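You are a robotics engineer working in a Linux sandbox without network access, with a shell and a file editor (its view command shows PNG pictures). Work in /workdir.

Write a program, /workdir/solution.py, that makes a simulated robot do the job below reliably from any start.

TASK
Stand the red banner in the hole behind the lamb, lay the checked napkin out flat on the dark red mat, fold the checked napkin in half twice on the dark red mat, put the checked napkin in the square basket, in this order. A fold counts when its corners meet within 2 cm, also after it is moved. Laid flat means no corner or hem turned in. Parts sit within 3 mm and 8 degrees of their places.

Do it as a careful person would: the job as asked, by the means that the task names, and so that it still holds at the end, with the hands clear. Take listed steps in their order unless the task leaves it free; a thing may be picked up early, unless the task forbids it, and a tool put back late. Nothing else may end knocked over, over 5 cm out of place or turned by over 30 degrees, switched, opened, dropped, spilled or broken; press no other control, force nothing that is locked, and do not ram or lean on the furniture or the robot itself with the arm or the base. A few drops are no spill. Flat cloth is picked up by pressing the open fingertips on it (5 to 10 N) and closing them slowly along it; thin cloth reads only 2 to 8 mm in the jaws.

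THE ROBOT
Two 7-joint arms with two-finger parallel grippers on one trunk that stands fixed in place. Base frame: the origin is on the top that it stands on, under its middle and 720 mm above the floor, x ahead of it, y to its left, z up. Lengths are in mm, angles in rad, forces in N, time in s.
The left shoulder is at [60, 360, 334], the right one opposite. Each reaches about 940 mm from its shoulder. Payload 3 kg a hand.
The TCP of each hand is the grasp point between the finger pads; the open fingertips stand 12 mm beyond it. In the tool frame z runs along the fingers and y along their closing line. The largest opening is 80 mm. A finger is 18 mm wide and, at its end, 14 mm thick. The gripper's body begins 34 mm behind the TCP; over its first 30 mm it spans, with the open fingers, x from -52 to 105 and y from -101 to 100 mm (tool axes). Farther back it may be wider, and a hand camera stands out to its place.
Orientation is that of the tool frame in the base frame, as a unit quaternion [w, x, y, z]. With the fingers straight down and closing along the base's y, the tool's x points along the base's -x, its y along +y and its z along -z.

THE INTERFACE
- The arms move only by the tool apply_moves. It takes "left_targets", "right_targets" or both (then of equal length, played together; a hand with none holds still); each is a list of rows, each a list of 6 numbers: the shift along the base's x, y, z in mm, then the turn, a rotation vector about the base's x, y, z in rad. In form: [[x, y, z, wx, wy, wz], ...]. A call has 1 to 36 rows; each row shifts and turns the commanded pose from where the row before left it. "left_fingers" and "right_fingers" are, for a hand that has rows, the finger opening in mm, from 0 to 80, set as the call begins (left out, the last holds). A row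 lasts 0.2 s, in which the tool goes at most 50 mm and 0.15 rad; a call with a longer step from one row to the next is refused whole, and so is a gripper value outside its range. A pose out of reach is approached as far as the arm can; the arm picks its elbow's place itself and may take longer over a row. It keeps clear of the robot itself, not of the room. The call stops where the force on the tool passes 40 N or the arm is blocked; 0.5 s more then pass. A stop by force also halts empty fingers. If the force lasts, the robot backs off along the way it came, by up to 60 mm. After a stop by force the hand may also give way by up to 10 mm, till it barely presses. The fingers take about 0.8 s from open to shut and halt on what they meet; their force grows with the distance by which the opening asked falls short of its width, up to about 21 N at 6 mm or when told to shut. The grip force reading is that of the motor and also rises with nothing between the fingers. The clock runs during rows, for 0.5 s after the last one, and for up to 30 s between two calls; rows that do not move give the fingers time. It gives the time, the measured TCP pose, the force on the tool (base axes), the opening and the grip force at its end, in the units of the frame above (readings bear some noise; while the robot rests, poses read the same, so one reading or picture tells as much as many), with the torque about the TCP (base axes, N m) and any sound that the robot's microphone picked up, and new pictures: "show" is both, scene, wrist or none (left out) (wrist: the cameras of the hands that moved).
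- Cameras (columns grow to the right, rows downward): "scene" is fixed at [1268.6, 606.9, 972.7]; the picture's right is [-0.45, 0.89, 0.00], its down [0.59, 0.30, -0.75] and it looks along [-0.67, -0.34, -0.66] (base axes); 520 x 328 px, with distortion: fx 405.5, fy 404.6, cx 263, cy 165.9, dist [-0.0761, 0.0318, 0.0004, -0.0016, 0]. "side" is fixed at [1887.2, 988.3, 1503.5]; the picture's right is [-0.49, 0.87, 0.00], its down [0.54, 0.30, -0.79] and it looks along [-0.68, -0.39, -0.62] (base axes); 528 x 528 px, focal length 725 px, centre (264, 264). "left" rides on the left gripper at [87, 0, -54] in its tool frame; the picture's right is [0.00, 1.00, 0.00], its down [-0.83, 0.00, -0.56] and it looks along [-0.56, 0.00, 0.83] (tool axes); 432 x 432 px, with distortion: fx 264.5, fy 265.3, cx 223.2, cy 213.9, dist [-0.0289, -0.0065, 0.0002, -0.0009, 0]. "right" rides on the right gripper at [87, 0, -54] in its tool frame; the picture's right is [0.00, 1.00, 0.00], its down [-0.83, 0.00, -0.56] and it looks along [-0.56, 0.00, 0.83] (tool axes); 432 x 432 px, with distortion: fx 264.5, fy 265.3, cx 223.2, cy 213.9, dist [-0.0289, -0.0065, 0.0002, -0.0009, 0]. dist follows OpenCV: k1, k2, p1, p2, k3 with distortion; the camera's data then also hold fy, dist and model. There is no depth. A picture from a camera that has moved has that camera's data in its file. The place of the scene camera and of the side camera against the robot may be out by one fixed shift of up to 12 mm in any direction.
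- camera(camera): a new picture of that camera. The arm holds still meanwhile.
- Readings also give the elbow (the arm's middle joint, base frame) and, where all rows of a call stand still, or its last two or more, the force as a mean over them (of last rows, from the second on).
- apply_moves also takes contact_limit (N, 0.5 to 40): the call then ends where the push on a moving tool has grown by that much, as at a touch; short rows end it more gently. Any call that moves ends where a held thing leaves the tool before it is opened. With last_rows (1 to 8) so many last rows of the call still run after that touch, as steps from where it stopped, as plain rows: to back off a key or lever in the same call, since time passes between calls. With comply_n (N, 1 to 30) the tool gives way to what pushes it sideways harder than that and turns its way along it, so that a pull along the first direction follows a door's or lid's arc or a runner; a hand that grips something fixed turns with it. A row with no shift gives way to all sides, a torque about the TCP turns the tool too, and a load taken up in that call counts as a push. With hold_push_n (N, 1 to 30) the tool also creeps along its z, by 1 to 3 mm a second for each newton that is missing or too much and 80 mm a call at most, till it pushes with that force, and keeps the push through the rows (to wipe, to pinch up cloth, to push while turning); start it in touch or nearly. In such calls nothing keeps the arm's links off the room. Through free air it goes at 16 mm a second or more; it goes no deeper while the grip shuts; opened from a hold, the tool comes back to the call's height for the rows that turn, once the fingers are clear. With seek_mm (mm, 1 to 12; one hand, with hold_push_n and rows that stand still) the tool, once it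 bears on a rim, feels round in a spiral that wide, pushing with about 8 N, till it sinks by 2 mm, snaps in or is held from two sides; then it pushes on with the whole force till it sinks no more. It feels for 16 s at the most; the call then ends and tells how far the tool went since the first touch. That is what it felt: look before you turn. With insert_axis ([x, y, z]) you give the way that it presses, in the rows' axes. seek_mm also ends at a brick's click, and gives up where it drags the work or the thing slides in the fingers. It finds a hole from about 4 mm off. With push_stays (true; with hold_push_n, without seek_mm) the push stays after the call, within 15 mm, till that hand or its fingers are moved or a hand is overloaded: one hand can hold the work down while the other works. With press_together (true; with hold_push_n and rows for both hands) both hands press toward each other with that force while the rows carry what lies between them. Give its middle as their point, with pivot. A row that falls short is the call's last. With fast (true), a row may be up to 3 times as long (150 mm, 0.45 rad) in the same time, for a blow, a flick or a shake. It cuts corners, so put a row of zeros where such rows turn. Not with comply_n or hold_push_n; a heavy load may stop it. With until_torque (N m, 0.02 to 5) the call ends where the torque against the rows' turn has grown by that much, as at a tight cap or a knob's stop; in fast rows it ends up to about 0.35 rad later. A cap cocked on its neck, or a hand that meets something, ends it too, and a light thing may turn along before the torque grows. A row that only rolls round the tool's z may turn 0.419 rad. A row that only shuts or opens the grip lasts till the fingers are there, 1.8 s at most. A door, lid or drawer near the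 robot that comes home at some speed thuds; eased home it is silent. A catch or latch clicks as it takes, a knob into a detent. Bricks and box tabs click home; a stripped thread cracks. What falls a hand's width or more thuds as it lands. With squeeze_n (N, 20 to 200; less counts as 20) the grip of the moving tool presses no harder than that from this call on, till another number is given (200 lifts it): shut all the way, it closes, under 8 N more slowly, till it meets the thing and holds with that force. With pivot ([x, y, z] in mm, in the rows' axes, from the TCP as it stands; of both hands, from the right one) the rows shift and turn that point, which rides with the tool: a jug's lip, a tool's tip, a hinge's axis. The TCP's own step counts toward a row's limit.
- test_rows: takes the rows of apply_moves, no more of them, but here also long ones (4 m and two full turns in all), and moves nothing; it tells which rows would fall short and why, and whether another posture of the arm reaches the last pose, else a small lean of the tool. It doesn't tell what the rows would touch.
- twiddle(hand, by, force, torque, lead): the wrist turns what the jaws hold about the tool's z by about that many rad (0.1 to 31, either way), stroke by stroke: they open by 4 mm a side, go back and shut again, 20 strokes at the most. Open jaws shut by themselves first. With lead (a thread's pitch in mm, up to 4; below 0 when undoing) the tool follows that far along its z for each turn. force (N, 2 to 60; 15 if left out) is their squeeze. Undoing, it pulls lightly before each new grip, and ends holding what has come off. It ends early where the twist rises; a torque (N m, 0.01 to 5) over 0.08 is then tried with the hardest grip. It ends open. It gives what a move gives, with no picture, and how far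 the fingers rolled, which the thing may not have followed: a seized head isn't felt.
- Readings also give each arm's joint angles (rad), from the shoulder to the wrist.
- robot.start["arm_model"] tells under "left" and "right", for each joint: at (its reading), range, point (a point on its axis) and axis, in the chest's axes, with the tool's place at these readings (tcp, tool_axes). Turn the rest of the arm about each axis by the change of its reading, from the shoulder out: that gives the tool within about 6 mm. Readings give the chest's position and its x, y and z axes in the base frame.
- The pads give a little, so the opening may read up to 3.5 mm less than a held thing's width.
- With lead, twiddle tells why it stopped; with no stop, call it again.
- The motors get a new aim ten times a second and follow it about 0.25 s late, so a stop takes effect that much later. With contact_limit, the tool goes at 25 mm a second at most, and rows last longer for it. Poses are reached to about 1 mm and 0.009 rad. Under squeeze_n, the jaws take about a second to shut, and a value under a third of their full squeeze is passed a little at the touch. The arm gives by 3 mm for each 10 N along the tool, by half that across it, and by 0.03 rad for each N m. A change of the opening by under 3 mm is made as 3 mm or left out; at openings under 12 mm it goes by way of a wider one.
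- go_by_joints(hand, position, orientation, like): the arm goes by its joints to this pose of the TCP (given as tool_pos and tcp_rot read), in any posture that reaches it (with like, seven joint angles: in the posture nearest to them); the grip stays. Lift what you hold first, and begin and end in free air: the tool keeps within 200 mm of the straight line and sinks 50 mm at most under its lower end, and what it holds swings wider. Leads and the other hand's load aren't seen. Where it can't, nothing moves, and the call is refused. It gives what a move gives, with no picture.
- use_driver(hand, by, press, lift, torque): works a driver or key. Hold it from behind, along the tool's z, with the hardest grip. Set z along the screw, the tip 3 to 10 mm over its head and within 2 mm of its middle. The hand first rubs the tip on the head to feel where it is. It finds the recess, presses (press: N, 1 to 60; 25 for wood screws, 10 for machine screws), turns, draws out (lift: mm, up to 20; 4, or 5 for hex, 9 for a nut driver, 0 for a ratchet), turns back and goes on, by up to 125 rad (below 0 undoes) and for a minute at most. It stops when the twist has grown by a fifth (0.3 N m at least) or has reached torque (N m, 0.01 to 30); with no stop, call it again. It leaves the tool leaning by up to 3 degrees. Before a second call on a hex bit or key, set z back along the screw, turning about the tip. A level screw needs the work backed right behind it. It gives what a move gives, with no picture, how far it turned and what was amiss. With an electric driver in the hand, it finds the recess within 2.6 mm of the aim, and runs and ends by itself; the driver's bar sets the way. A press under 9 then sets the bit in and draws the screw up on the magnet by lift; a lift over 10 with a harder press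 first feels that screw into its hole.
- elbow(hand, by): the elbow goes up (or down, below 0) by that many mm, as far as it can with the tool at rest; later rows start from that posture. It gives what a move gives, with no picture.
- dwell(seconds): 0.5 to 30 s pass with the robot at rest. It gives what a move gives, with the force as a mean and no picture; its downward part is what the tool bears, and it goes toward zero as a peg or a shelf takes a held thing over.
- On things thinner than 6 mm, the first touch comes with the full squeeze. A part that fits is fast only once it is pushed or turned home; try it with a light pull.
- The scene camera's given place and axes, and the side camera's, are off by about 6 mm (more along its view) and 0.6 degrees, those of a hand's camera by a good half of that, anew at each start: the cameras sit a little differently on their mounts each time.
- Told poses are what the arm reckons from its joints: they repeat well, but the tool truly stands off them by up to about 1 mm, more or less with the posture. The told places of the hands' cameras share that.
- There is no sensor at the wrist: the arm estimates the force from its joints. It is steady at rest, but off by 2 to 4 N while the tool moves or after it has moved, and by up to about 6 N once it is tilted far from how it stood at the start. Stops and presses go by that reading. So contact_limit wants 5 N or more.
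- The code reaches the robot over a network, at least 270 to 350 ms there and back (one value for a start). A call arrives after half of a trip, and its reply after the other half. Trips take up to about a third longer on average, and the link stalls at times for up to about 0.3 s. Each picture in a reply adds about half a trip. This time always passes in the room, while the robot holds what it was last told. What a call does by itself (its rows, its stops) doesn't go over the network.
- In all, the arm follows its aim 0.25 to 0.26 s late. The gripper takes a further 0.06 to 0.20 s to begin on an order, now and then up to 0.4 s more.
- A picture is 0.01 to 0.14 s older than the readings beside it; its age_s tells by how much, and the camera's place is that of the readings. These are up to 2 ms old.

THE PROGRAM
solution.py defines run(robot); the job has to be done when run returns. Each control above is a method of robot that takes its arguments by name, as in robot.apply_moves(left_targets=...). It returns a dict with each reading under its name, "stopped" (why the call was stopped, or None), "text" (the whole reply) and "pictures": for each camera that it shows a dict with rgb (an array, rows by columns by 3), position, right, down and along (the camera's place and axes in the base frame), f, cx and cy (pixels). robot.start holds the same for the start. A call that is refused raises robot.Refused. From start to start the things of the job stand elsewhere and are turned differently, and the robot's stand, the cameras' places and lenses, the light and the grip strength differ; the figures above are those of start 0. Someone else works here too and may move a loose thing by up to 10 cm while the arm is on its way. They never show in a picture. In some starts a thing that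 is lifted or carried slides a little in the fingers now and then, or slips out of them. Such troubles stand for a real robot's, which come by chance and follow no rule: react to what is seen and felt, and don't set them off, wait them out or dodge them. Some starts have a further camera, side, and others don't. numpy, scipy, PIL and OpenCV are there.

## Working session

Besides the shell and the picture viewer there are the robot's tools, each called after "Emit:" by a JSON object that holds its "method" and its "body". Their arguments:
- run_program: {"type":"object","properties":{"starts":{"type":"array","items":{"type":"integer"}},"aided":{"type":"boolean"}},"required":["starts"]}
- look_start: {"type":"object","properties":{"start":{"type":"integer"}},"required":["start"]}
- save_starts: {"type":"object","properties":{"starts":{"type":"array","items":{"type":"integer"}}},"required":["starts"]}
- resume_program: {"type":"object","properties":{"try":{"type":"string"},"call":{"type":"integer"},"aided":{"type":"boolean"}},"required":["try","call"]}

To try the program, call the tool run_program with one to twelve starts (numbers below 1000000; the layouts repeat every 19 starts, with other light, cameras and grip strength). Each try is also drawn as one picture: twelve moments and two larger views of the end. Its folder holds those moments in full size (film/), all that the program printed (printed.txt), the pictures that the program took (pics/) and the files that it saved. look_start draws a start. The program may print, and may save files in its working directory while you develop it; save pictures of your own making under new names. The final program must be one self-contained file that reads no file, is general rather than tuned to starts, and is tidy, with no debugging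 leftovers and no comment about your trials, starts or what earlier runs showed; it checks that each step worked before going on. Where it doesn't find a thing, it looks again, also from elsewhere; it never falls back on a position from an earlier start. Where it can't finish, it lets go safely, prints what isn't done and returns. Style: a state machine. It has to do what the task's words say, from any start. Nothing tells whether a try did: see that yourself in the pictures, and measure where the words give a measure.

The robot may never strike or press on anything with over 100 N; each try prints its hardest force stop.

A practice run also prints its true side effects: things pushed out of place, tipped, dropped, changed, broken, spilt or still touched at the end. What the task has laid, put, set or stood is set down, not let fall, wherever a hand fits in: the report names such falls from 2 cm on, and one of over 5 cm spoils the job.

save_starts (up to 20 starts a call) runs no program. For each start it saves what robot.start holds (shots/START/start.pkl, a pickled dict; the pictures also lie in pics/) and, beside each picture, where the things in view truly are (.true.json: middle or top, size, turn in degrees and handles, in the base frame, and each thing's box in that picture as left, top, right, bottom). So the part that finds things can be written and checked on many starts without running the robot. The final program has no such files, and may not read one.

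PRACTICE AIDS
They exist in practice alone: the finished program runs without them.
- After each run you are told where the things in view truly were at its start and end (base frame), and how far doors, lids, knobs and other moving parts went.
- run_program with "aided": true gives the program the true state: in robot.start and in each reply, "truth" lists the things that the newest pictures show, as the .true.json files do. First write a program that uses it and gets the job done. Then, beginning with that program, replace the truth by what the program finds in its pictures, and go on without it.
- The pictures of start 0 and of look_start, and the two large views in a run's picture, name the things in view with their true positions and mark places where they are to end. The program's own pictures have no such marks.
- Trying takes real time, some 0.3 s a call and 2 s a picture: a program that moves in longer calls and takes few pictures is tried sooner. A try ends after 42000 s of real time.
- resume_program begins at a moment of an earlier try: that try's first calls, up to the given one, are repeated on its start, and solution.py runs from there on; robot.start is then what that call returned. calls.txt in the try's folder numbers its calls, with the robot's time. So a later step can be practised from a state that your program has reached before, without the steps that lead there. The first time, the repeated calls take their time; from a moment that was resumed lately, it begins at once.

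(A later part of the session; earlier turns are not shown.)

```bash
cd /workdir; cat mk.sh; wc -l src/*; cat src/a_core.py
```

```text
#!/bin/sh
# mk.sh 'DEV dict' [extra files]
cd /workdir; D="$1"; shift; { cat src/[a-z]_*.py; for f in "$@"; do cat $f; done; echo; echo "DEV = $D"; cat dev/log.py; } > solution.py; python3 -m py_compile solution.py
  270 src/a_core.py
  352 src/b_vision.py
  175 src/c_cloth.py
  634 src/d_job.py
 1431 total
"""Stand the banner behind the lamb, spread the napkin, fold it twice and put it in the basket.

A state machine: each state looks, acts, checks the outcome and names the next state.
All looking is done with the left hand's camera. Lengths are in mm, angles in degrees.
"""
from contextlib import suppress
from itertools import combinations, permutations

import cv2
import numpy as np
from scipy import ndimage
from scipy.spatial.transform import Rotation

LEFT, RIGHT = 'left', 'right'
BOTH = (LEFT, RIGHT)
UP = np.array([0.0, 0.0, 1.0])

# The robot
SHOULDER = {LEFT: np.array([60.0, 360.0]), RIGHT: np.array([60.0, -360.0])}
MIN_REACH, MAX_REACH = 300.0, 780.0       # from under the shoulder, with the fingers down
CAMERA_IN_TOOL = np.array([87.0, 0.0, -54.0])
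CAMERA_TILT = 34.0                        # between the camera's view and the fingers
PADS_IN_TOOL = np.array([1.2, 0.0, 1.7])  # midway between the open pads' outlines
PADS_APART = 89.0
REST = {LEFT: np.array([520.0, 300.0, 320.0]), RIGHT: np.array([520.0, -480.0, 300.0])}
RUNWAY, RUNWAY_START = 45.0, np.array([330.0, -240.0])   # the longest line that both hands reach side by side
TRAVEL_Z = 200.0                          # the fingers clear everything on the table

# The things
MAT_SIZE, MAT_TOP = (520.0, 600.0), 4.0
BASKET_SIDE, BASKET_WALL, BASKET_RIM, BASKET_FLOOR = 220.0, 7.0, 30.0, 5.0
HOLE_RADIUS, HOLE_TOP, HOLE_DEPTH = 4.6, 22.0, 17.0
POLE_RADIUS, POLE_LENGTH = 4.0, 131.0     # from the foot to the middle of the ball
BALL_RADIUS, BALL_HEIGHT = 5.0, 138.0
CROSS_OUT, CROSS_HEIGHT = 20.0, 111.0     # the flag's cross, out from under the ball
BLOCK_TOP, BLOCK_LEAN = 24.0, 3.5         # in its block the banner leans toward its flag
GRIP_BELOW_BALL, POLE_PITCH = 18.0, 20.0  # how the hand holds the pole
NAPKIN_SIDE, CLOTH = 300.0, 1.3
CORNERS_MEET = 20.0
CHECKS = 20.0                             # a blue and a white stripe


class Setback(Exception):
    """A step did not work as planned; the state machine decides how to go on."""


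class Slipped(Setback):
    """The robot stopped because something left the fingers."""


# ---------------------------------------------------------------- geometry

def norm(v):
    return float(np.linalg.norm(v))


def unit(v):
    return np.asarray(v, float) / max(norm(v), 1e-9)


def at(p, z):
    """The point above or below p at height z."""
    return np.array([p[0], p[1], z], float)


def heading(angle):
    return np.array([np.cos(np.radians(angle)), np.sin(np.radians(angle))])


def bearing(v):
    return float(np.degrees(np.arctan2(v[1], v[0])))


def nearest_turn(angle, near, period=360.0):
    return (angle - near + period / 2) % period - period / 2 + near


def angle_between(a, b):
    return float(np.degrees(np.arccos(np.clip(unit(a) @ unit(b), -1, 1))))


def resample(path, step):
    """Points along a path, a step apart."""
    run = np.r_[0, np.cumsum(np.linalg.norm(np.diff(path, axis=0), axis=1))]
    return np.stack([np.interp(np.arange(0, run[-1], step), run, c) for c in path.T], 1)


def turn_onto(a, b):
    """The smallest rotation that takes direction a to direction b."""
    axis = unit(np.cross(a, b))
    return Rotation.from_rotvec(axis * np.radians(angle_between(a, b))).as_matrix()


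def tool(yaw=0.0, pitch=0.0, roll=0.0):
    """Fingers down and closing across the yaw's heading; pitch leans the wrist along it."""
    turn = Rotation.from_euler('ZYX', [yaw, pitch, roll], degrees=True).as_matrix()
    return turn @ np.diag([-1.0, 1.0, -1.0])


def easy_yaw(hand, place):
    """The middle of the yaws that a hand can take over a place."""
    return bearing(place[:2] - SHOULDER[hand]) + (-45 if hand == LEFT else 45)


def reach(hand, place):
    return norm(place[:2] - SHOULDER[hand])


def within_reach(hand, place, least=MIN_REACH + 20, most=np.inf):
    """The nearest place that lies between those distances from a hand's shoulder."""
    return SHOULDER[hand] + np.clip(reach(hand, place), least, most) * unit(place[:2] - SHOULDER[hand])


def can_press(hand, place):
    """Close to its shoulder an arm does not press steadily."""
    return 460 < reach(hand, place) < MAX_REACH


# ---------------------------------------------------------------- arms

class Arms:
    """Moves the hands through absolute poses and keeps the latest readings."""

    MAX_ROWS, MAX_TURN = 36, 0.13

    def __init__(self, robot):
        self.robot = robot
        self.reply = robot.start
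        self.aim = {}
        self.forget_aims(BOTH)

    def forget_aims(self, hands):
        self.aim.update({h: (self.position(h), self.rotation(h)) for h in hands})

    def position(self, hand):
        return np.array(self.reply[hand + '_tool_pos'], float)

    def rotation(self, hand):
        w, x, y, z = self.reply[hand + '_tcp_rot']
        return Rotation.from_quat([x, y, z, w]).as_matrix()

    def opening(self, hand):
        return float(self.reply[hand + '_gripper_width'])

    def holds(self, hand):
        return 1.2 < self.opening(hand) < 12

    def send(self, rows, fingers=None, **options):
        """One call of rows for each hand; raises Setback if it ends early."""
        for hand in rows:
            options[hand + '_targets'] = [[float(x) for x in row] for row in rows[hand]]
            if fingers is not None:
                options[hand + '_fingers'] = float(fingers)
        try:
            self.reply = self.robot.apply_moves(**options)
        except self.robot.Refused as refusal:
            self.forget_aims(rows)
            raise Setback(f'a move was refused: {refusal}') from None
        if self.reply['stopped']:
            self.forget_aims(rows)
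            kind = Slipped if 'left the tool' in self.reply['stopped'] else Setback
            raise kind(self.reply['stopped'].split(';')[0])

    def follow(self, paths, step=45.0, fingers=None, picture=False, slack=12.0):
        """Lead each hand through its (position, rotation) waypoints; None keeps the last one.

        step is the length of a row: one number, or one for each waypoint.
        """
        aim = {h: self.aim[h] for h in paths}
        rows = {h: [] for h in paths}
        legs = list(zip(*paths.values()))
        for leg, length in zip(legs, np.broadcast_to(step, len(legs))):
            change = {}
            for hand, (p, r) in zip(paths, leg):
                p0, r0 = aim[hand]
                aim[hand] = (p0 if p is None else np.array(p, float), r0 if r is None else r)
                turn = Rotation.from_matrix(aim[hand][1] @ r0.T).as_rotvec()
                change[hand] = np.r_[aim[hand][0] - p0, turn]
            need = max(max(norm(c[:3]) / length, norm(c[3:]) / self.MAX_TURN) for c in change.values())
            count = max(1, int(np.ceil(need)))
            for hand in paths:
                rows[hand] += [change[hand] / count] * count
        total = len(next(iter(rows.values())))
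        for first in range(0, total, self.MAX_ROWS):
            last = first + self.MAX_ROWS
            options = {'show': 'wrist'} if picture and last >= total else {}
            self.send({h: r[first:last] for h, r in rows.items()}, None if first else fingers, **options)
        self.aim.update(aim)
        for hand, (p, r) in aim.items():
            askew = Rotation.from_matrix(r @ self.rotation(hand).T).magnitude()
            if norm(p - self.position(hand)) > slack or askew > 0.1:
                self.forget_aims(paths)
                raise Setback(f'the {hand} hand fell short of its aim')

    def go(self, hand, position=None, rotation=None, **options):
        self.follow({hand: [(position, rotation)]}, **options)

    def shift(self, shifts, **options):
        self.follow({h: [(self.aim[h][0] + d, None)] for h, d in shifts.items()}, **options)

    def rise(self, hands, z, **options):
        """Bring those of the hands that are lower up to z."""
        low = [h for h in hands if self.aim[h][0][2] < z - 1]
        if low:
            self.follow({h: [(at(self.aim[h][0], np.clip(45, self.aim[h][0][2], z)), None),
                             (at(within_reach(h, self.aim[h][0]), z), None)] for h in low}, **options)

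    def lower_until_touch(self, hands, depth):
        """Lower the hands slowly until they meet something; returns how far they went."""
        aim, top = dict(self.aim), self.position(hands[0])[2]
        with suppress(Setback):
            self.send({h: [-depth / 30 * np.r_[UP, 0, 0, 0]] * 30 for h in hands}, contact_limit=7)
        self.aim.update({h: (at(aim[h][0], self.position(h)[2]), aim[h][1]) for h in hands})
        return top - self.position(hands[0])[2]

    def travel(self, hand, position, rotation, **options):
        """Go to a pose over the top of everything on the table, turning the way the wrist can."""
        poses = self.aim[hand], (position, rotation)
        here, there = (p if p[2] > TRAVEL_Z else at(within_reach(hand, p), TRAVEL_Z) for p, _ in poses)
        yaws = [nearest_turn(bearing(r[:, 1]) - 90, easy_yaw(hand, p)) for p, r in poses]
        midway = [((here + there) / 2, tool(np.mean(yaws)))] if np.ptp(yaws) > 150 else []
        self.follow({hand: [(here, None), *midway, (there, rotation), (position, None), (None, None)]}, **options)

    def untwist(self, hand):
        """Bring an arm that has begun to wind itself up back to its plain posture."""
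        joints = self.reply[hand + '_joint angles']
        if abs(joints[2]) > 0.58 or abs(joints[6] + np.pi / 4) > 2.7:
            with suppress(Setback):
                self.rise([hand], 300)
            plain = np.multiply(self.robot.start[hand + '_joint angles'], (0, 1, 0, 1, 0, 1, 0))
            with suppress(self.robot.Refused):
                self.reply = self.robot.go_by_joints(hand=hand, position=REST[hand].tolist(),
                                                     orientation=[0, 0, 1, 0], like=plain.tolist())
            self.forget_aims([hand])

    def set_fingers(self, hands, opening):
        with suppress(Slipped):
            self.send({h: [np.zeros(6)] for h in hands}, opening)

    def move_jaws(self, shifts, opening):
        """Bring the fingers to an opening in steps while each hand shifts, so that one fingertip can stand still."""
        now = max(self.opening(h) for h in shifts)
        steps = max(1, int(abs(opening - now) / 11.5))
        for width in np.linspace(now, opening, steps + 1)[1:]:
            with suppress(Slipped):
                self.follow({h: [(self.aim[h][0] + d / steps, None), (None, None)] for h, d in shifts.items()},
                            fingers=width)


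class Ridge:
    """Both hands, back to back, with a ridge of cloth between them; turn is the bearing from left to right."""

    def __init__(self, arms, length, turn, pitch, splay=0.0):
        self.arms, self.length, self.turn, self.pitch, self.splay = arms, length, turn, pitch, splay

    def _follow(self, stages, **options):
        self.arms.follow({hand: [(at(middle + side * (self.length / 2 + 1) * heading(turn), z),
                                  tool(turn + yaw, self.pitch)) for middle, z, turn in stages]
                          for hand, side, yaw in ((LEFT, -1, self.splay), (RIGHT, 1, 180 - self.splay))}, **options)

    def lead(self, origin, facing, waypoints, **options):
        """Lead the ridge's middle through waypoints: how far from the origin toward facing, and how high."""
        self._follow([(origin + ahead * heading(facing), z, self.turn) for ahead, z in waypoints], **options)

    def swing(self, place, z, turn, **options):
        """Carry the ridge to a place and turn it on the way, keeping its length."""
        middle = np.mean([self.arms.aim[hand][0][:2] for hand in BOTH], 0)
        stages = zip(np.linspace(middle, place, 5)[1:], np.linspace(self.turn, turn, 5)[1:])
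        self.turn = turn
        self._follow([(point, z, turn) for point, turn in stages] + [(place, z, turn)] * 4, **options)
```

```bash
cd /workdir; cat src/d_job.py | head -420
```

```text
# ---------------------------------------------------------------- the job

class Job:
    """The state machine. Each state is a method that returns the next state, or None at the end."""

    STEPS = ('stand the banner in the hole behind the lamb', 'lay the napkin out flat on the mat',
             'fold the napkin in half', 'fold the napkin in half again', 'put the napkin in the basket')
    CHECKPOINTS = ('survey', 'seek_hole', 'check_banner', 'inspect_napkin', 'check_corners', 'inspect_basket',
                   'check_basket')
    VISITS = {'survey': 3, 'inspect_napkin': 16, 'check_corners': 12, 'nip_corners': 8, 'inspect_basket': 12,
              'check_basket': 10}

    def __init__(self, robot):
        self.arms = Arms(robot)
        self.white = np.ones(3)               # the table's colour in this light
        self.mount_error = np.zeros((2, 3))   # the camera's shift and tilt on the hand
        self.mat = self.basket = self.home = self.napkin = None
        self.hole = self.block = self.ball = self.flag = self.over_block = None
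        self.trailing = 0.0                   # the bearing of the napkin's side that was last dragged open
        self.gap = 0.0                        # between the folded napkin's corners
        self.steps_done = 0
        self.given_up = False
        self.history = ['start']

    def run(self):
        self.given_up = not self.work_from(self.survey)
        if self.given_up and self.home:
            self.history.clear()
            self.work_from(self.check_basket)
        with suppress(Setback):
            self.arms.travel(LEFT, REST[LEFT], tool())
        undone = list(self.STEPS[self.steps_done:])
        undone += ["make the napkin's corners meet"] * (self.gap > CORNERS_MEET)
        undone += ['put the basket back in its place'] * self.basket_is_away()
        print('\n'.join(f'Not done: {step}.' for step in undone) or 'The job is done.')

    def work_from(self, state):
        """Run the states to their end, or return False. After a setback, go back to the latest checkpoint."""
        checkpoint, setbacks = state, 0
        while state:
            name = state.__name__
            self.history.append(name)
            if self.history.count(name) > self.VISITS.get(name, 6) or setbacks > 3:
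                print(f'Giving up: {name} does not succeed.')
                self.let_go()
                return False
            if name in self.CHECKPOINTS:
                checkpoint = state
            try:
                state, setbacks = state(), 0
            except Setback as setback:
                print(f'{name}: {setback}')
                self.let_go()
                state, setbacks = checkpoint, setbacks + 1
        return True

    def let_go(self):
        """Set down what the hands hold, the banner in its block, and take them clear."""
        arms = self.arms
        holding = list(filter(arms.holds, BOTH))
        if holding and self.over_block:
            with suppress(Setback):
                arms.travel(LEFT, *self.over_block)
        height = min((arms.position(hand)[2] for hand in holding), default=0)
        if height > 30:
            arms.lower_until_touch(holding, height - 24)
        for opening, height in ((30, 90), (80, TRAVEL_Z)):
            with suppress(Setback):
                arms.set_fingers(BOTH, opening)
            with suppress(Setback):
                arms.rise(BOTH, height)
        for hand in BOTH:
            arms.untwist(hand)

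    # ---- looking

    def view(self):
        return View(self.arms.reply, self.white, self.mount_error)

    def look_from(self, camera, yaw, pitch):
        rotation, fingers = tool(yaw, pitch), None if self.arms.holds(LEFT) else 80
        self.arms.travel(LEFT, camera - rotation @ CAMERA_IN_TOOL, rotation, fingers=fingers, picture=True)
        return self.view()

    def look_down(self, place, height, yaw=0.0, pitch=CAMERA_TILT):
        return self.look_from(at(place, height), yaw, pitch)

    def search(self, what, find, first=None):
        """Look over the table from one place after another until find succeeds."""
        middle = -150.0 if self.mat is None else self.mat.centre[1]
        places = [(440, middle + 480), (540, middle + 380), (420, middle + 250), (420, middle + 60), (400, middle + 600)]
        for place in ([] if first is None else [within_reach(LEFT, first, 0, 520)]) + places:
            found = find(self.look_down(place, 520))
            if found is not None:
                return found
        raise Setback(f'{what} is not to be seen')

    def rest_right_arm(self):
        if norm(self.arms.aim[RIGHT][0] - REST[RIGHT]) > 20:
            self.arms.travel(RIGHT, REST[RIGHT], tool())
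        for hand in BOTH:
            self.arms.untwist(hand)

    def survey(self):
        """Learn the light, the mat's place and how the camera sits on the hand."""
        self.rest_right_arm()
        self.white = np.ones(3)
        self.white = self.search('the table', table_colour)
        mat = find_mat(self.view()) or self.search('the mat', find_mat)
        place = np.array([mat.centre[0], mat.corners()[:, 1].max() - MAT_SIZE[1] / 2])
        for aside in (80, 20, -40):
            error = find_mount_error(self.look_down(place + (-20, aside), 220))
            if error is not None:
                self.mount_error[0] += error
                break
        else:
            raise Setback('the finger pads do not show against the mat')
        for height in (520, 570):
            self.mat = find_mat(self.look_down(place + (0, 40), height))
            if self.mat and np.abs(self.mat.size - MAT_SIZE).max() < 40:
                return self.seek_hole
            place = self.mat.centre if self.mat else place
        raise Setback('the mat does not show whole')

    # ---- the banner

    def outward(self, place):
        return bearing(place[:2] - SHOULDER[LEFT])

    def locate_upright_banner(self, place):
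        """The ball and the flag's bearing of a banner that stands at about this place, or None."""
        views = []
        for turn in (20, -50, -90, 55):
            yaw = self.outward(place) + turn + 8 * self.history[:-1].count(self.history[-1])
            views.append(self.look_from(at(place[:2] - 90 * heading(yaw), CROSS_HEIGHT + 180), yaw, 15))
            ball = find_ball(views, place)
            flag = None if ball is None else find_flag(views, ball)
            if flag is not None:
                return ball, flag
        return None

    def notice_block(self):
        block = find_block(self.view())
        if block is not None:
            self.block = block

    def seek_hole(self):
        """Find the lamb from above, then the hole behind it from nearer by."""
        lamb = self.search('the lamb', find_lamb)
        self.notice_block()
        yaw = self.outward(lamb)
        for turn, out in ((0, 50), (-40, 90), (30, 20)):
            self.hole = find_hole(self.look_down(lamb + out * heading(yaw), 295, yaw + turn))
            if self.hole is not None:
                return self.plant_banner if self.arms.holds(LEFT) else self.seek_banner
        raise Setback('the hole behind the lamb is not to be seen')

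    def seek_banner(self):
        """Find the banner in its block, and which way its flag points."""
        if self.block is None:
            self.block = self.search("the banner's block", find_block)
        found = self.locate_upright_banner(self.block)
        if found is None:
            raise Setback('the banner does not stand in its block')
        self.ball, self.flag = found
        return self.take_banner

    def take_banner(self):
        """Grip the pole just under its ball, the flag between the fingers, and draw it out."""
        arms = self.arms
        yaw = nearest_turn(self.flag, self.outward(self.ball) - 45, 180)
        axis = unit(at(np.tan(np.radians(BLOCK_LEAN)) * heading(self.flag), 1))
        rotation = turn_onto(UP, axis) @ tool(yaw, POLE_PITCH)
        arms.travel(LEFT, self.ball + 40 * axis, rotation, fingers=44, picture=True)
        view = self.view()
        spots = yellow_spots(view, self.ball, self.ball[2], 6)
        if not spots:
            raise Setback('the banner is no longer where it was')
        ball = view.on_level(spots[0], self.ball[2])
        arms.follow({LEFT: [(ball - GRIP_BELOW_BALL * axis, None), (None, None)]}, step=15, picture=True)
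        view = self.view()
        seen = find_held_ball(view)
        if seen is None or norm(seen - view.pixel(ball)) > 25:
            raise Setback('the banner is not between the fingers')
        arms.set_fingers([LEFT], 0)
        if not 5 < arms.opening(LEFT) < 12:
            raise Setback('the fingers did not close on the pole')
        self.over_block = arms.aim[LEFT][0] + 60 * UP, rotation
        arms.shift({LEFT: 60 * axis}, step=10)
        return self.plant_banner

    def plant_banner(self):
        """Bring the pole's foot over the hole by sight and lower it until it bears."""
        arms = self.arms
        rotation = tool(self.outward(self.hole) - 8 * self.history[:-1].count('plant_banner'), POLE_PITCH)
        hover = at(self.hole, HOLE_TOP + POLE_LENGTH - GRIP_BELOW_BALL + 42)
        arms.follow({LEFT: [(hover + 6 * UP, rotation), (hover, None), (None, None)]}, step=30, picture=True)
        for _ in range(6):
            view = self.view()
            pole, hole = find_held_pole(view), find_hole(view)
            if pole is None or hole is None:
                return self.seek_hole
            self.hole = hole
            foot, axis = pole
            if angle_between(axis, UP) > 3 or norm((hole - foot)[:2]) > 8:
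                turn = turn_onto(axis, UP)
                arms.follow({LEFT: [(hole + 42 * UP + turn @ (view.tool_position - foot), turn @ view.tool_rotation),
                                    (None, None)]}, step=15, picture=True)
                continue
            arms.shift({LEFT: hole + 5 * UP - foot}, step=10)
            sunk = arms.lower_until_touch([LEFT], HOLE_DEPTH + 9) - 5
            if sunk > HOLE_DEPTH - 6:
                arms.shift({LEFT: 2 * UP})
                arms.set_fingers([LEFT], 44)
                self.over_block = None
                arms.shift({LEFT: 60 * UP}, step=15)
                return self.check_banner
            arms.follow({LEFT: [(view.tool_position, None), (None, None)]}, step=10, picture=True)
        raise Setback('the pole does not go into the hole')

    def check_banner(self):
        """See that the banner's ball stands straight over the hole."""
        found = self.locate_upright_banner(self.hole)
        if found is None or angle_between(found[0] - self.hole + HOLE_DEPTH * UP, UP) > 8:
            raise Setback('the banner does not stand in the hole')
        self.steps_done = 1
        return self.inspect_napkin

    # ---- the napkin

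    def locate_napkin(self):
        def from_afar(view):
            return find_napkin(view, [self.mat], MAT_TOP, 440, 2)

        napkin = self.napkin
        for attempt in range(4):
            if napkin is None:
                napkin = self.search('the napkin', from_afar)
            place, size = (napkin.box.centre, norm(napkin.box.size)) if isinstance(napkin, Napkin) else napkin
            height = np.clip(0.9 * size + 60 * attempt, 290, 480)
            view = self.look_down(within_reach(LEFT, place - (25 * attempt, 0), 0, 660), height, 0, 18)
            napkin = find_napkin(view, [self.mat, self.basket], MAT_TOP + CLOTH)
            if napkin and napkin.whole and norm(napkin.box.centre - place) < 90:
                self.napkin = napkin
                return napkin
        raise Setback('the napkin does not show whole')

    def level_camera(self):
        """Look at the napkin again with the hand turned half round; it truly lies midway between the two sights."""
        first = self.napkin
        second = find_napkin(self.look_from(first.view.origin, -180, 18), [self.mat], MAT_TOP + CLOTH)
        if second and second.whole and norm(second.box.centre - first.box.centre) < 20:
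            seen, reverse = (at(centroid(napkin.outline), MAT_TOP) for napkin in (first, second))
            self.mount_error[1] = find_mount_tilt(first.view, seen, (seen + reverse) / 2)

    def work_place(self):
        """Where on the mat both arms reach well."""
        x, y = self.mat.centre
        return np.array([np.clip(465, x - 62, x + 62), np.clip(-30, y - 110, y + 110)])

    def inspect_napkin(self):
        """Tell from the napkin's outline what it needs next."""
        self.rest_right_arm()
        napkin = self.locate_napkin()
        if self.mat.holds(napkin.outline) and not self.mount_error[1].any():
            self.level_camera()
            napkin = self.locate_napkin()
        self.steps_done, reached = 1, self.steps_done
        if not self.mat.holds(napkin.outline, 60):
            fetch = self.history.count('fetch_napkin') < 2 and not self.basket
            return self.fetch_napkin if fetch else self.shake_out_napkin
        last, hem = self.history[-2], napkin.side(self.trailing + 180)
        if last in ('spread_napkin', 'smooth_napkin') and napkin.share > 0.78:
            loose = hem.bend > 13 or max(napkin.slack(hem.facing)) > 12
            if last == 'spread_napkin' and loose and hem.in_reach():
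                return self.smooth_napkin
            if napkin.share > 0.92 and 7 < napkin.bluntest_corner().blunt < 28:
                return self.stroke_corner
        if self.mat.holds(napkin.outline):
            if napkin.is_flat():
                self.steps_done = 2
                return self.fold_once
            if reached >= 2 and napkin.is_folded(1):
                self.steps_done = 3
                return self.fold_again
            if reached >= 3 and napkin.is_folded(2):
                self.steps_done = 4
                return self.nip_corners
        if napkin.best_hem(self.trailing) and self.history[-6:].count('spread_napkin') < 3:
            return self.spread_napkin
        if napkin.diagonal() and self.history[-2:].count('open_napkin') == 0:
            return self.open_napkin
        return self.shake_out_napkin

    def press(self, poses, opening, level=MAT_TOP + CLOTH, depth=2.0):
        """Set the open fingertips on cloth whose top lies at that level; the arm gives by depth."""
        arms, paths, touch = self.arms, {}, {}
        for hand, (place, rotation) in poses.items():
            if norm(arms.aim[hand][0] - at(place, 50)) > 120:
                arms.travel(hand, at(place, TRAVEL_Z), rotation, fingers=opening)
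        arms.follow({h: [(at(place, level + 45), rotation)] * 3 for h, (place, rotation) in poses.items()}, fingers=opening)
        arms.forget_aims(poses)
        for hand, (place, rotation) in poses.items():
            z = touch[hand] = level + 0.3 - min(rotation[2] @ (x, 0, 12) for x in (-9, 9))
            paths[hand] = [(at(place, z + above), rotation) for above in (8, 3, -depth, -depth)]
        try:
            arms.follow(paths, step=[16, 2.5, 0.8, 1])
        except Setback:
            if any(norm(arms.position(h) - at(poses[h][0], touch[h])) > 3 for h in poses):
                raise

    def pinch(self, poses, opening, level=MAT_TOP + CLOTH, depth=2.0):
        """Press the open fingertips on the cloth and shut them along it."""
        arms = self.arms
        self.press(poses, opening, level, depth)
        tremor = [[0.02 * (-1) ** i, 0, 0, 0, 0, 0] for i in range(6)]
        try:
            arms.send({h: tremor for h in poses}, 0)
        except Setback:
            arms.set_fingers(poses, 0)

    def check_holding(self, hands):
        for hand in hands:
            if not self.arms.holds(hand):
                raise Setback(f'the {hand} hand holds no cloth')

    def pinch_ridge(self, grips, opening):
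        """Pinch up a ridge between two grips and lift it a little; over a short ridge the wrists lean apart."""
        grips = deal(grips)
        across = grips[RIGHT][0] - grips[LEFT][0]
        pitch = np.interp(norm(across), (120, 215, 280), (-23, -16, 0))
        self.pinch({hand: (place, tool(nearest_turn(bearing(closing) + 90, bearing(across) + turn, 180), pitch))
                    for turn, (hand, (place, closing)) in zip((0, 180), grips.items())}, opening)
        self.arms.rise(BOTH, 34, step=8)
        self.check_holding(BOTH)
        return Ridge(self.arms, norm(across), bearing(across), pitch)

    def ground(self, place):
        """The height of what the napkin lies on at a place."""
        if self.basket and self.basket.holds(place):
            return BASKET_FLOOR + MAT_TOP * self.mat.holds(self.basket.centre)
        return MAT_TOP * self.mat.holds(place, 20)

    def gather(self, hand, place, rotation, opening):
        """Shut the fingers on a corner from both sides, just clear of the ground, which takes all its layers."""
        self.pinch({hand: (place, rotation)}, opening, self.ground(place), -0.3 if can_press(hand, place) else -0.8)

    def fetch_napkin(self):
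        """Draw the napkin over the mat by one corner, which opens the hems that trail."""
        arms, napkin = self.arms, self.napkin
        corner = napkin.corner_toward(heading(-45))
        place = corner.point + 38 * corner.ahead + 20 * corner.behind
        level = self.ground(place) + CLOTH
        self.pinch({LEFT: (place, tool(nearest_turn(bearing(corner.ahead) - 90, -30, 180)))}, 50, level)
        arms.rise([LEFT], 50, step=10)
        self.check_holding([LEFT])
        y = self.mat.centre[1]
        arms.follow({LEFT: [((670, y + 260, 100), None), ((520, y + 20, 75), tool(-30)),
                            ((370, y - 90, 45), tool(-50)), ((380, y - 83, 22), None)]}, step=25)
        arms.set_fingers([LEFT], 30)
        self.napkin, self.trailing = (np.array([480, y + 50]), 450), 0
        return self.inspect_napkin

    def fingers_fit(self, corner):
        """Whether the open left hand can stand over a corner, clear of the basket's rim and the banner."""
        place = corner.point + 30 * corner.inward
        tips = [place + a * corner.inward + b * left_of(corner.inward) for a in (-12, 12) for b in (-54, 0, 54)]
        on_rim = self.basket and any(self.basket.holds(t, 6) for t in tips) and not self.basket.holds(tips, -10)
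        return not on_rim and MIN_REACH + 20 < reach(LEFT, place) < MAX_REACH and norm(place - self.hole[:2]) > 150

    def shake_out_napkin(self):
        """Let the napkin hang from one corner and lay it out lengthwise, which shows the opposite corner."""
        arms, napkin = self.arms, self.napkin
        corners = list(filter(self.fingers_fit, napkin.corners()))
        corners = corners or list(filter(self.fingers_fit, map(napkin.corner_toward, heading(np.arange(8) * 45).T)))
        if not corners:
            raise Setback('no corner of the napkin can be reached')
        corner = min(corners, key=lambda c: c.inward @ heading(self.trailing) - 2 * can_press(LEFT, c.point))
        self.trailing += 100
        place = corner.point + 34 * corner.inward
        yaw = nearest_turn(bearing(corner.inward), easy_yaw(LEFT, place), 180)
        if can_press(LEFT, place):
            self.pinch({LEFT: (place, tool(yaw))}, 40, self.ground(place) + CLOTH)
        else:
            self.gather(LEFT, corner.point + 26 * corner.inward, tool(yaw), 80)
        arms.rise([LEFT], 50, step=10)
        self.check_holding([LEFT])
        y = max(-230, self.mat.centre[1] - 170)
        arms.follow({LEFT: [(at(place, 430), None), ((620, max(place[1], y + 280), 430), tool(-60)),
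                            ((660, y + 580, 430), None), (None, None)]}, step=25)
        self.check_holding([LEFT])
        path = (660, 540, 380), (620, 300, 110), (570, 150, 45), (520, 0, 45), (523, 8, 24)
        arms.follow({LEFT: [((x, y + ahead, z), None) for x, ahead, z in path]}, step=25)
        arms.set_fingers([LEFT], 50)
        self.napkin, self.trailing = (np.array([560, y + 170]), 450), 80
        return self.inspect_napkin

    def open_napkin(self):
        """Hang the napkin from two opposite corners and lay it down as a triangle, which shows two hems."""
        ridge = self.pinch_ridge(self.napkin.diagonal(), 44)
        place = self.work_place()
        ridge.turn = -90
        self.lay_doubled(ridge, place - (70, 20), 0, 212)
        self.napkin, self.trailing = (place + (50, -20), 470), 180
        return self.inspect_napkin

    def spread_napkin(self):
        """Hang the napkin from the two corners of one hem and draw it out over the mat."""
        arms, hem = self.arms, self.napkin.best_hem(self.trailing)
        ridge = self.pinch_ridge(hem.corner_grips(), 47)
        ridge.turn, facing = (-90, 0) if nearest_turn(hem.facing - ridge.turn, 0) > 0 else (0, -90)
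        place = self.work_place()
        ridge.lead(place, facing, [(-30, 200), (-170, 310), (-170, 310)], step=25)
        self.check_holding(BOTH)
        ridge.lead(place, facing, [(-170, 270), (-125, 225), (45, 75), (108, 36), (98, 25), (100, 20), (100, 16), (112, 16)],
                   step=[20, 20, 20, 20, 4, 2, 0.8, 4])
        arms.move_jaws({h: at(38 * heading(facing), 0) for h in BOTH}, 66)
        arms.rise(BOTH, TRAVEL_Z, step=25)
```

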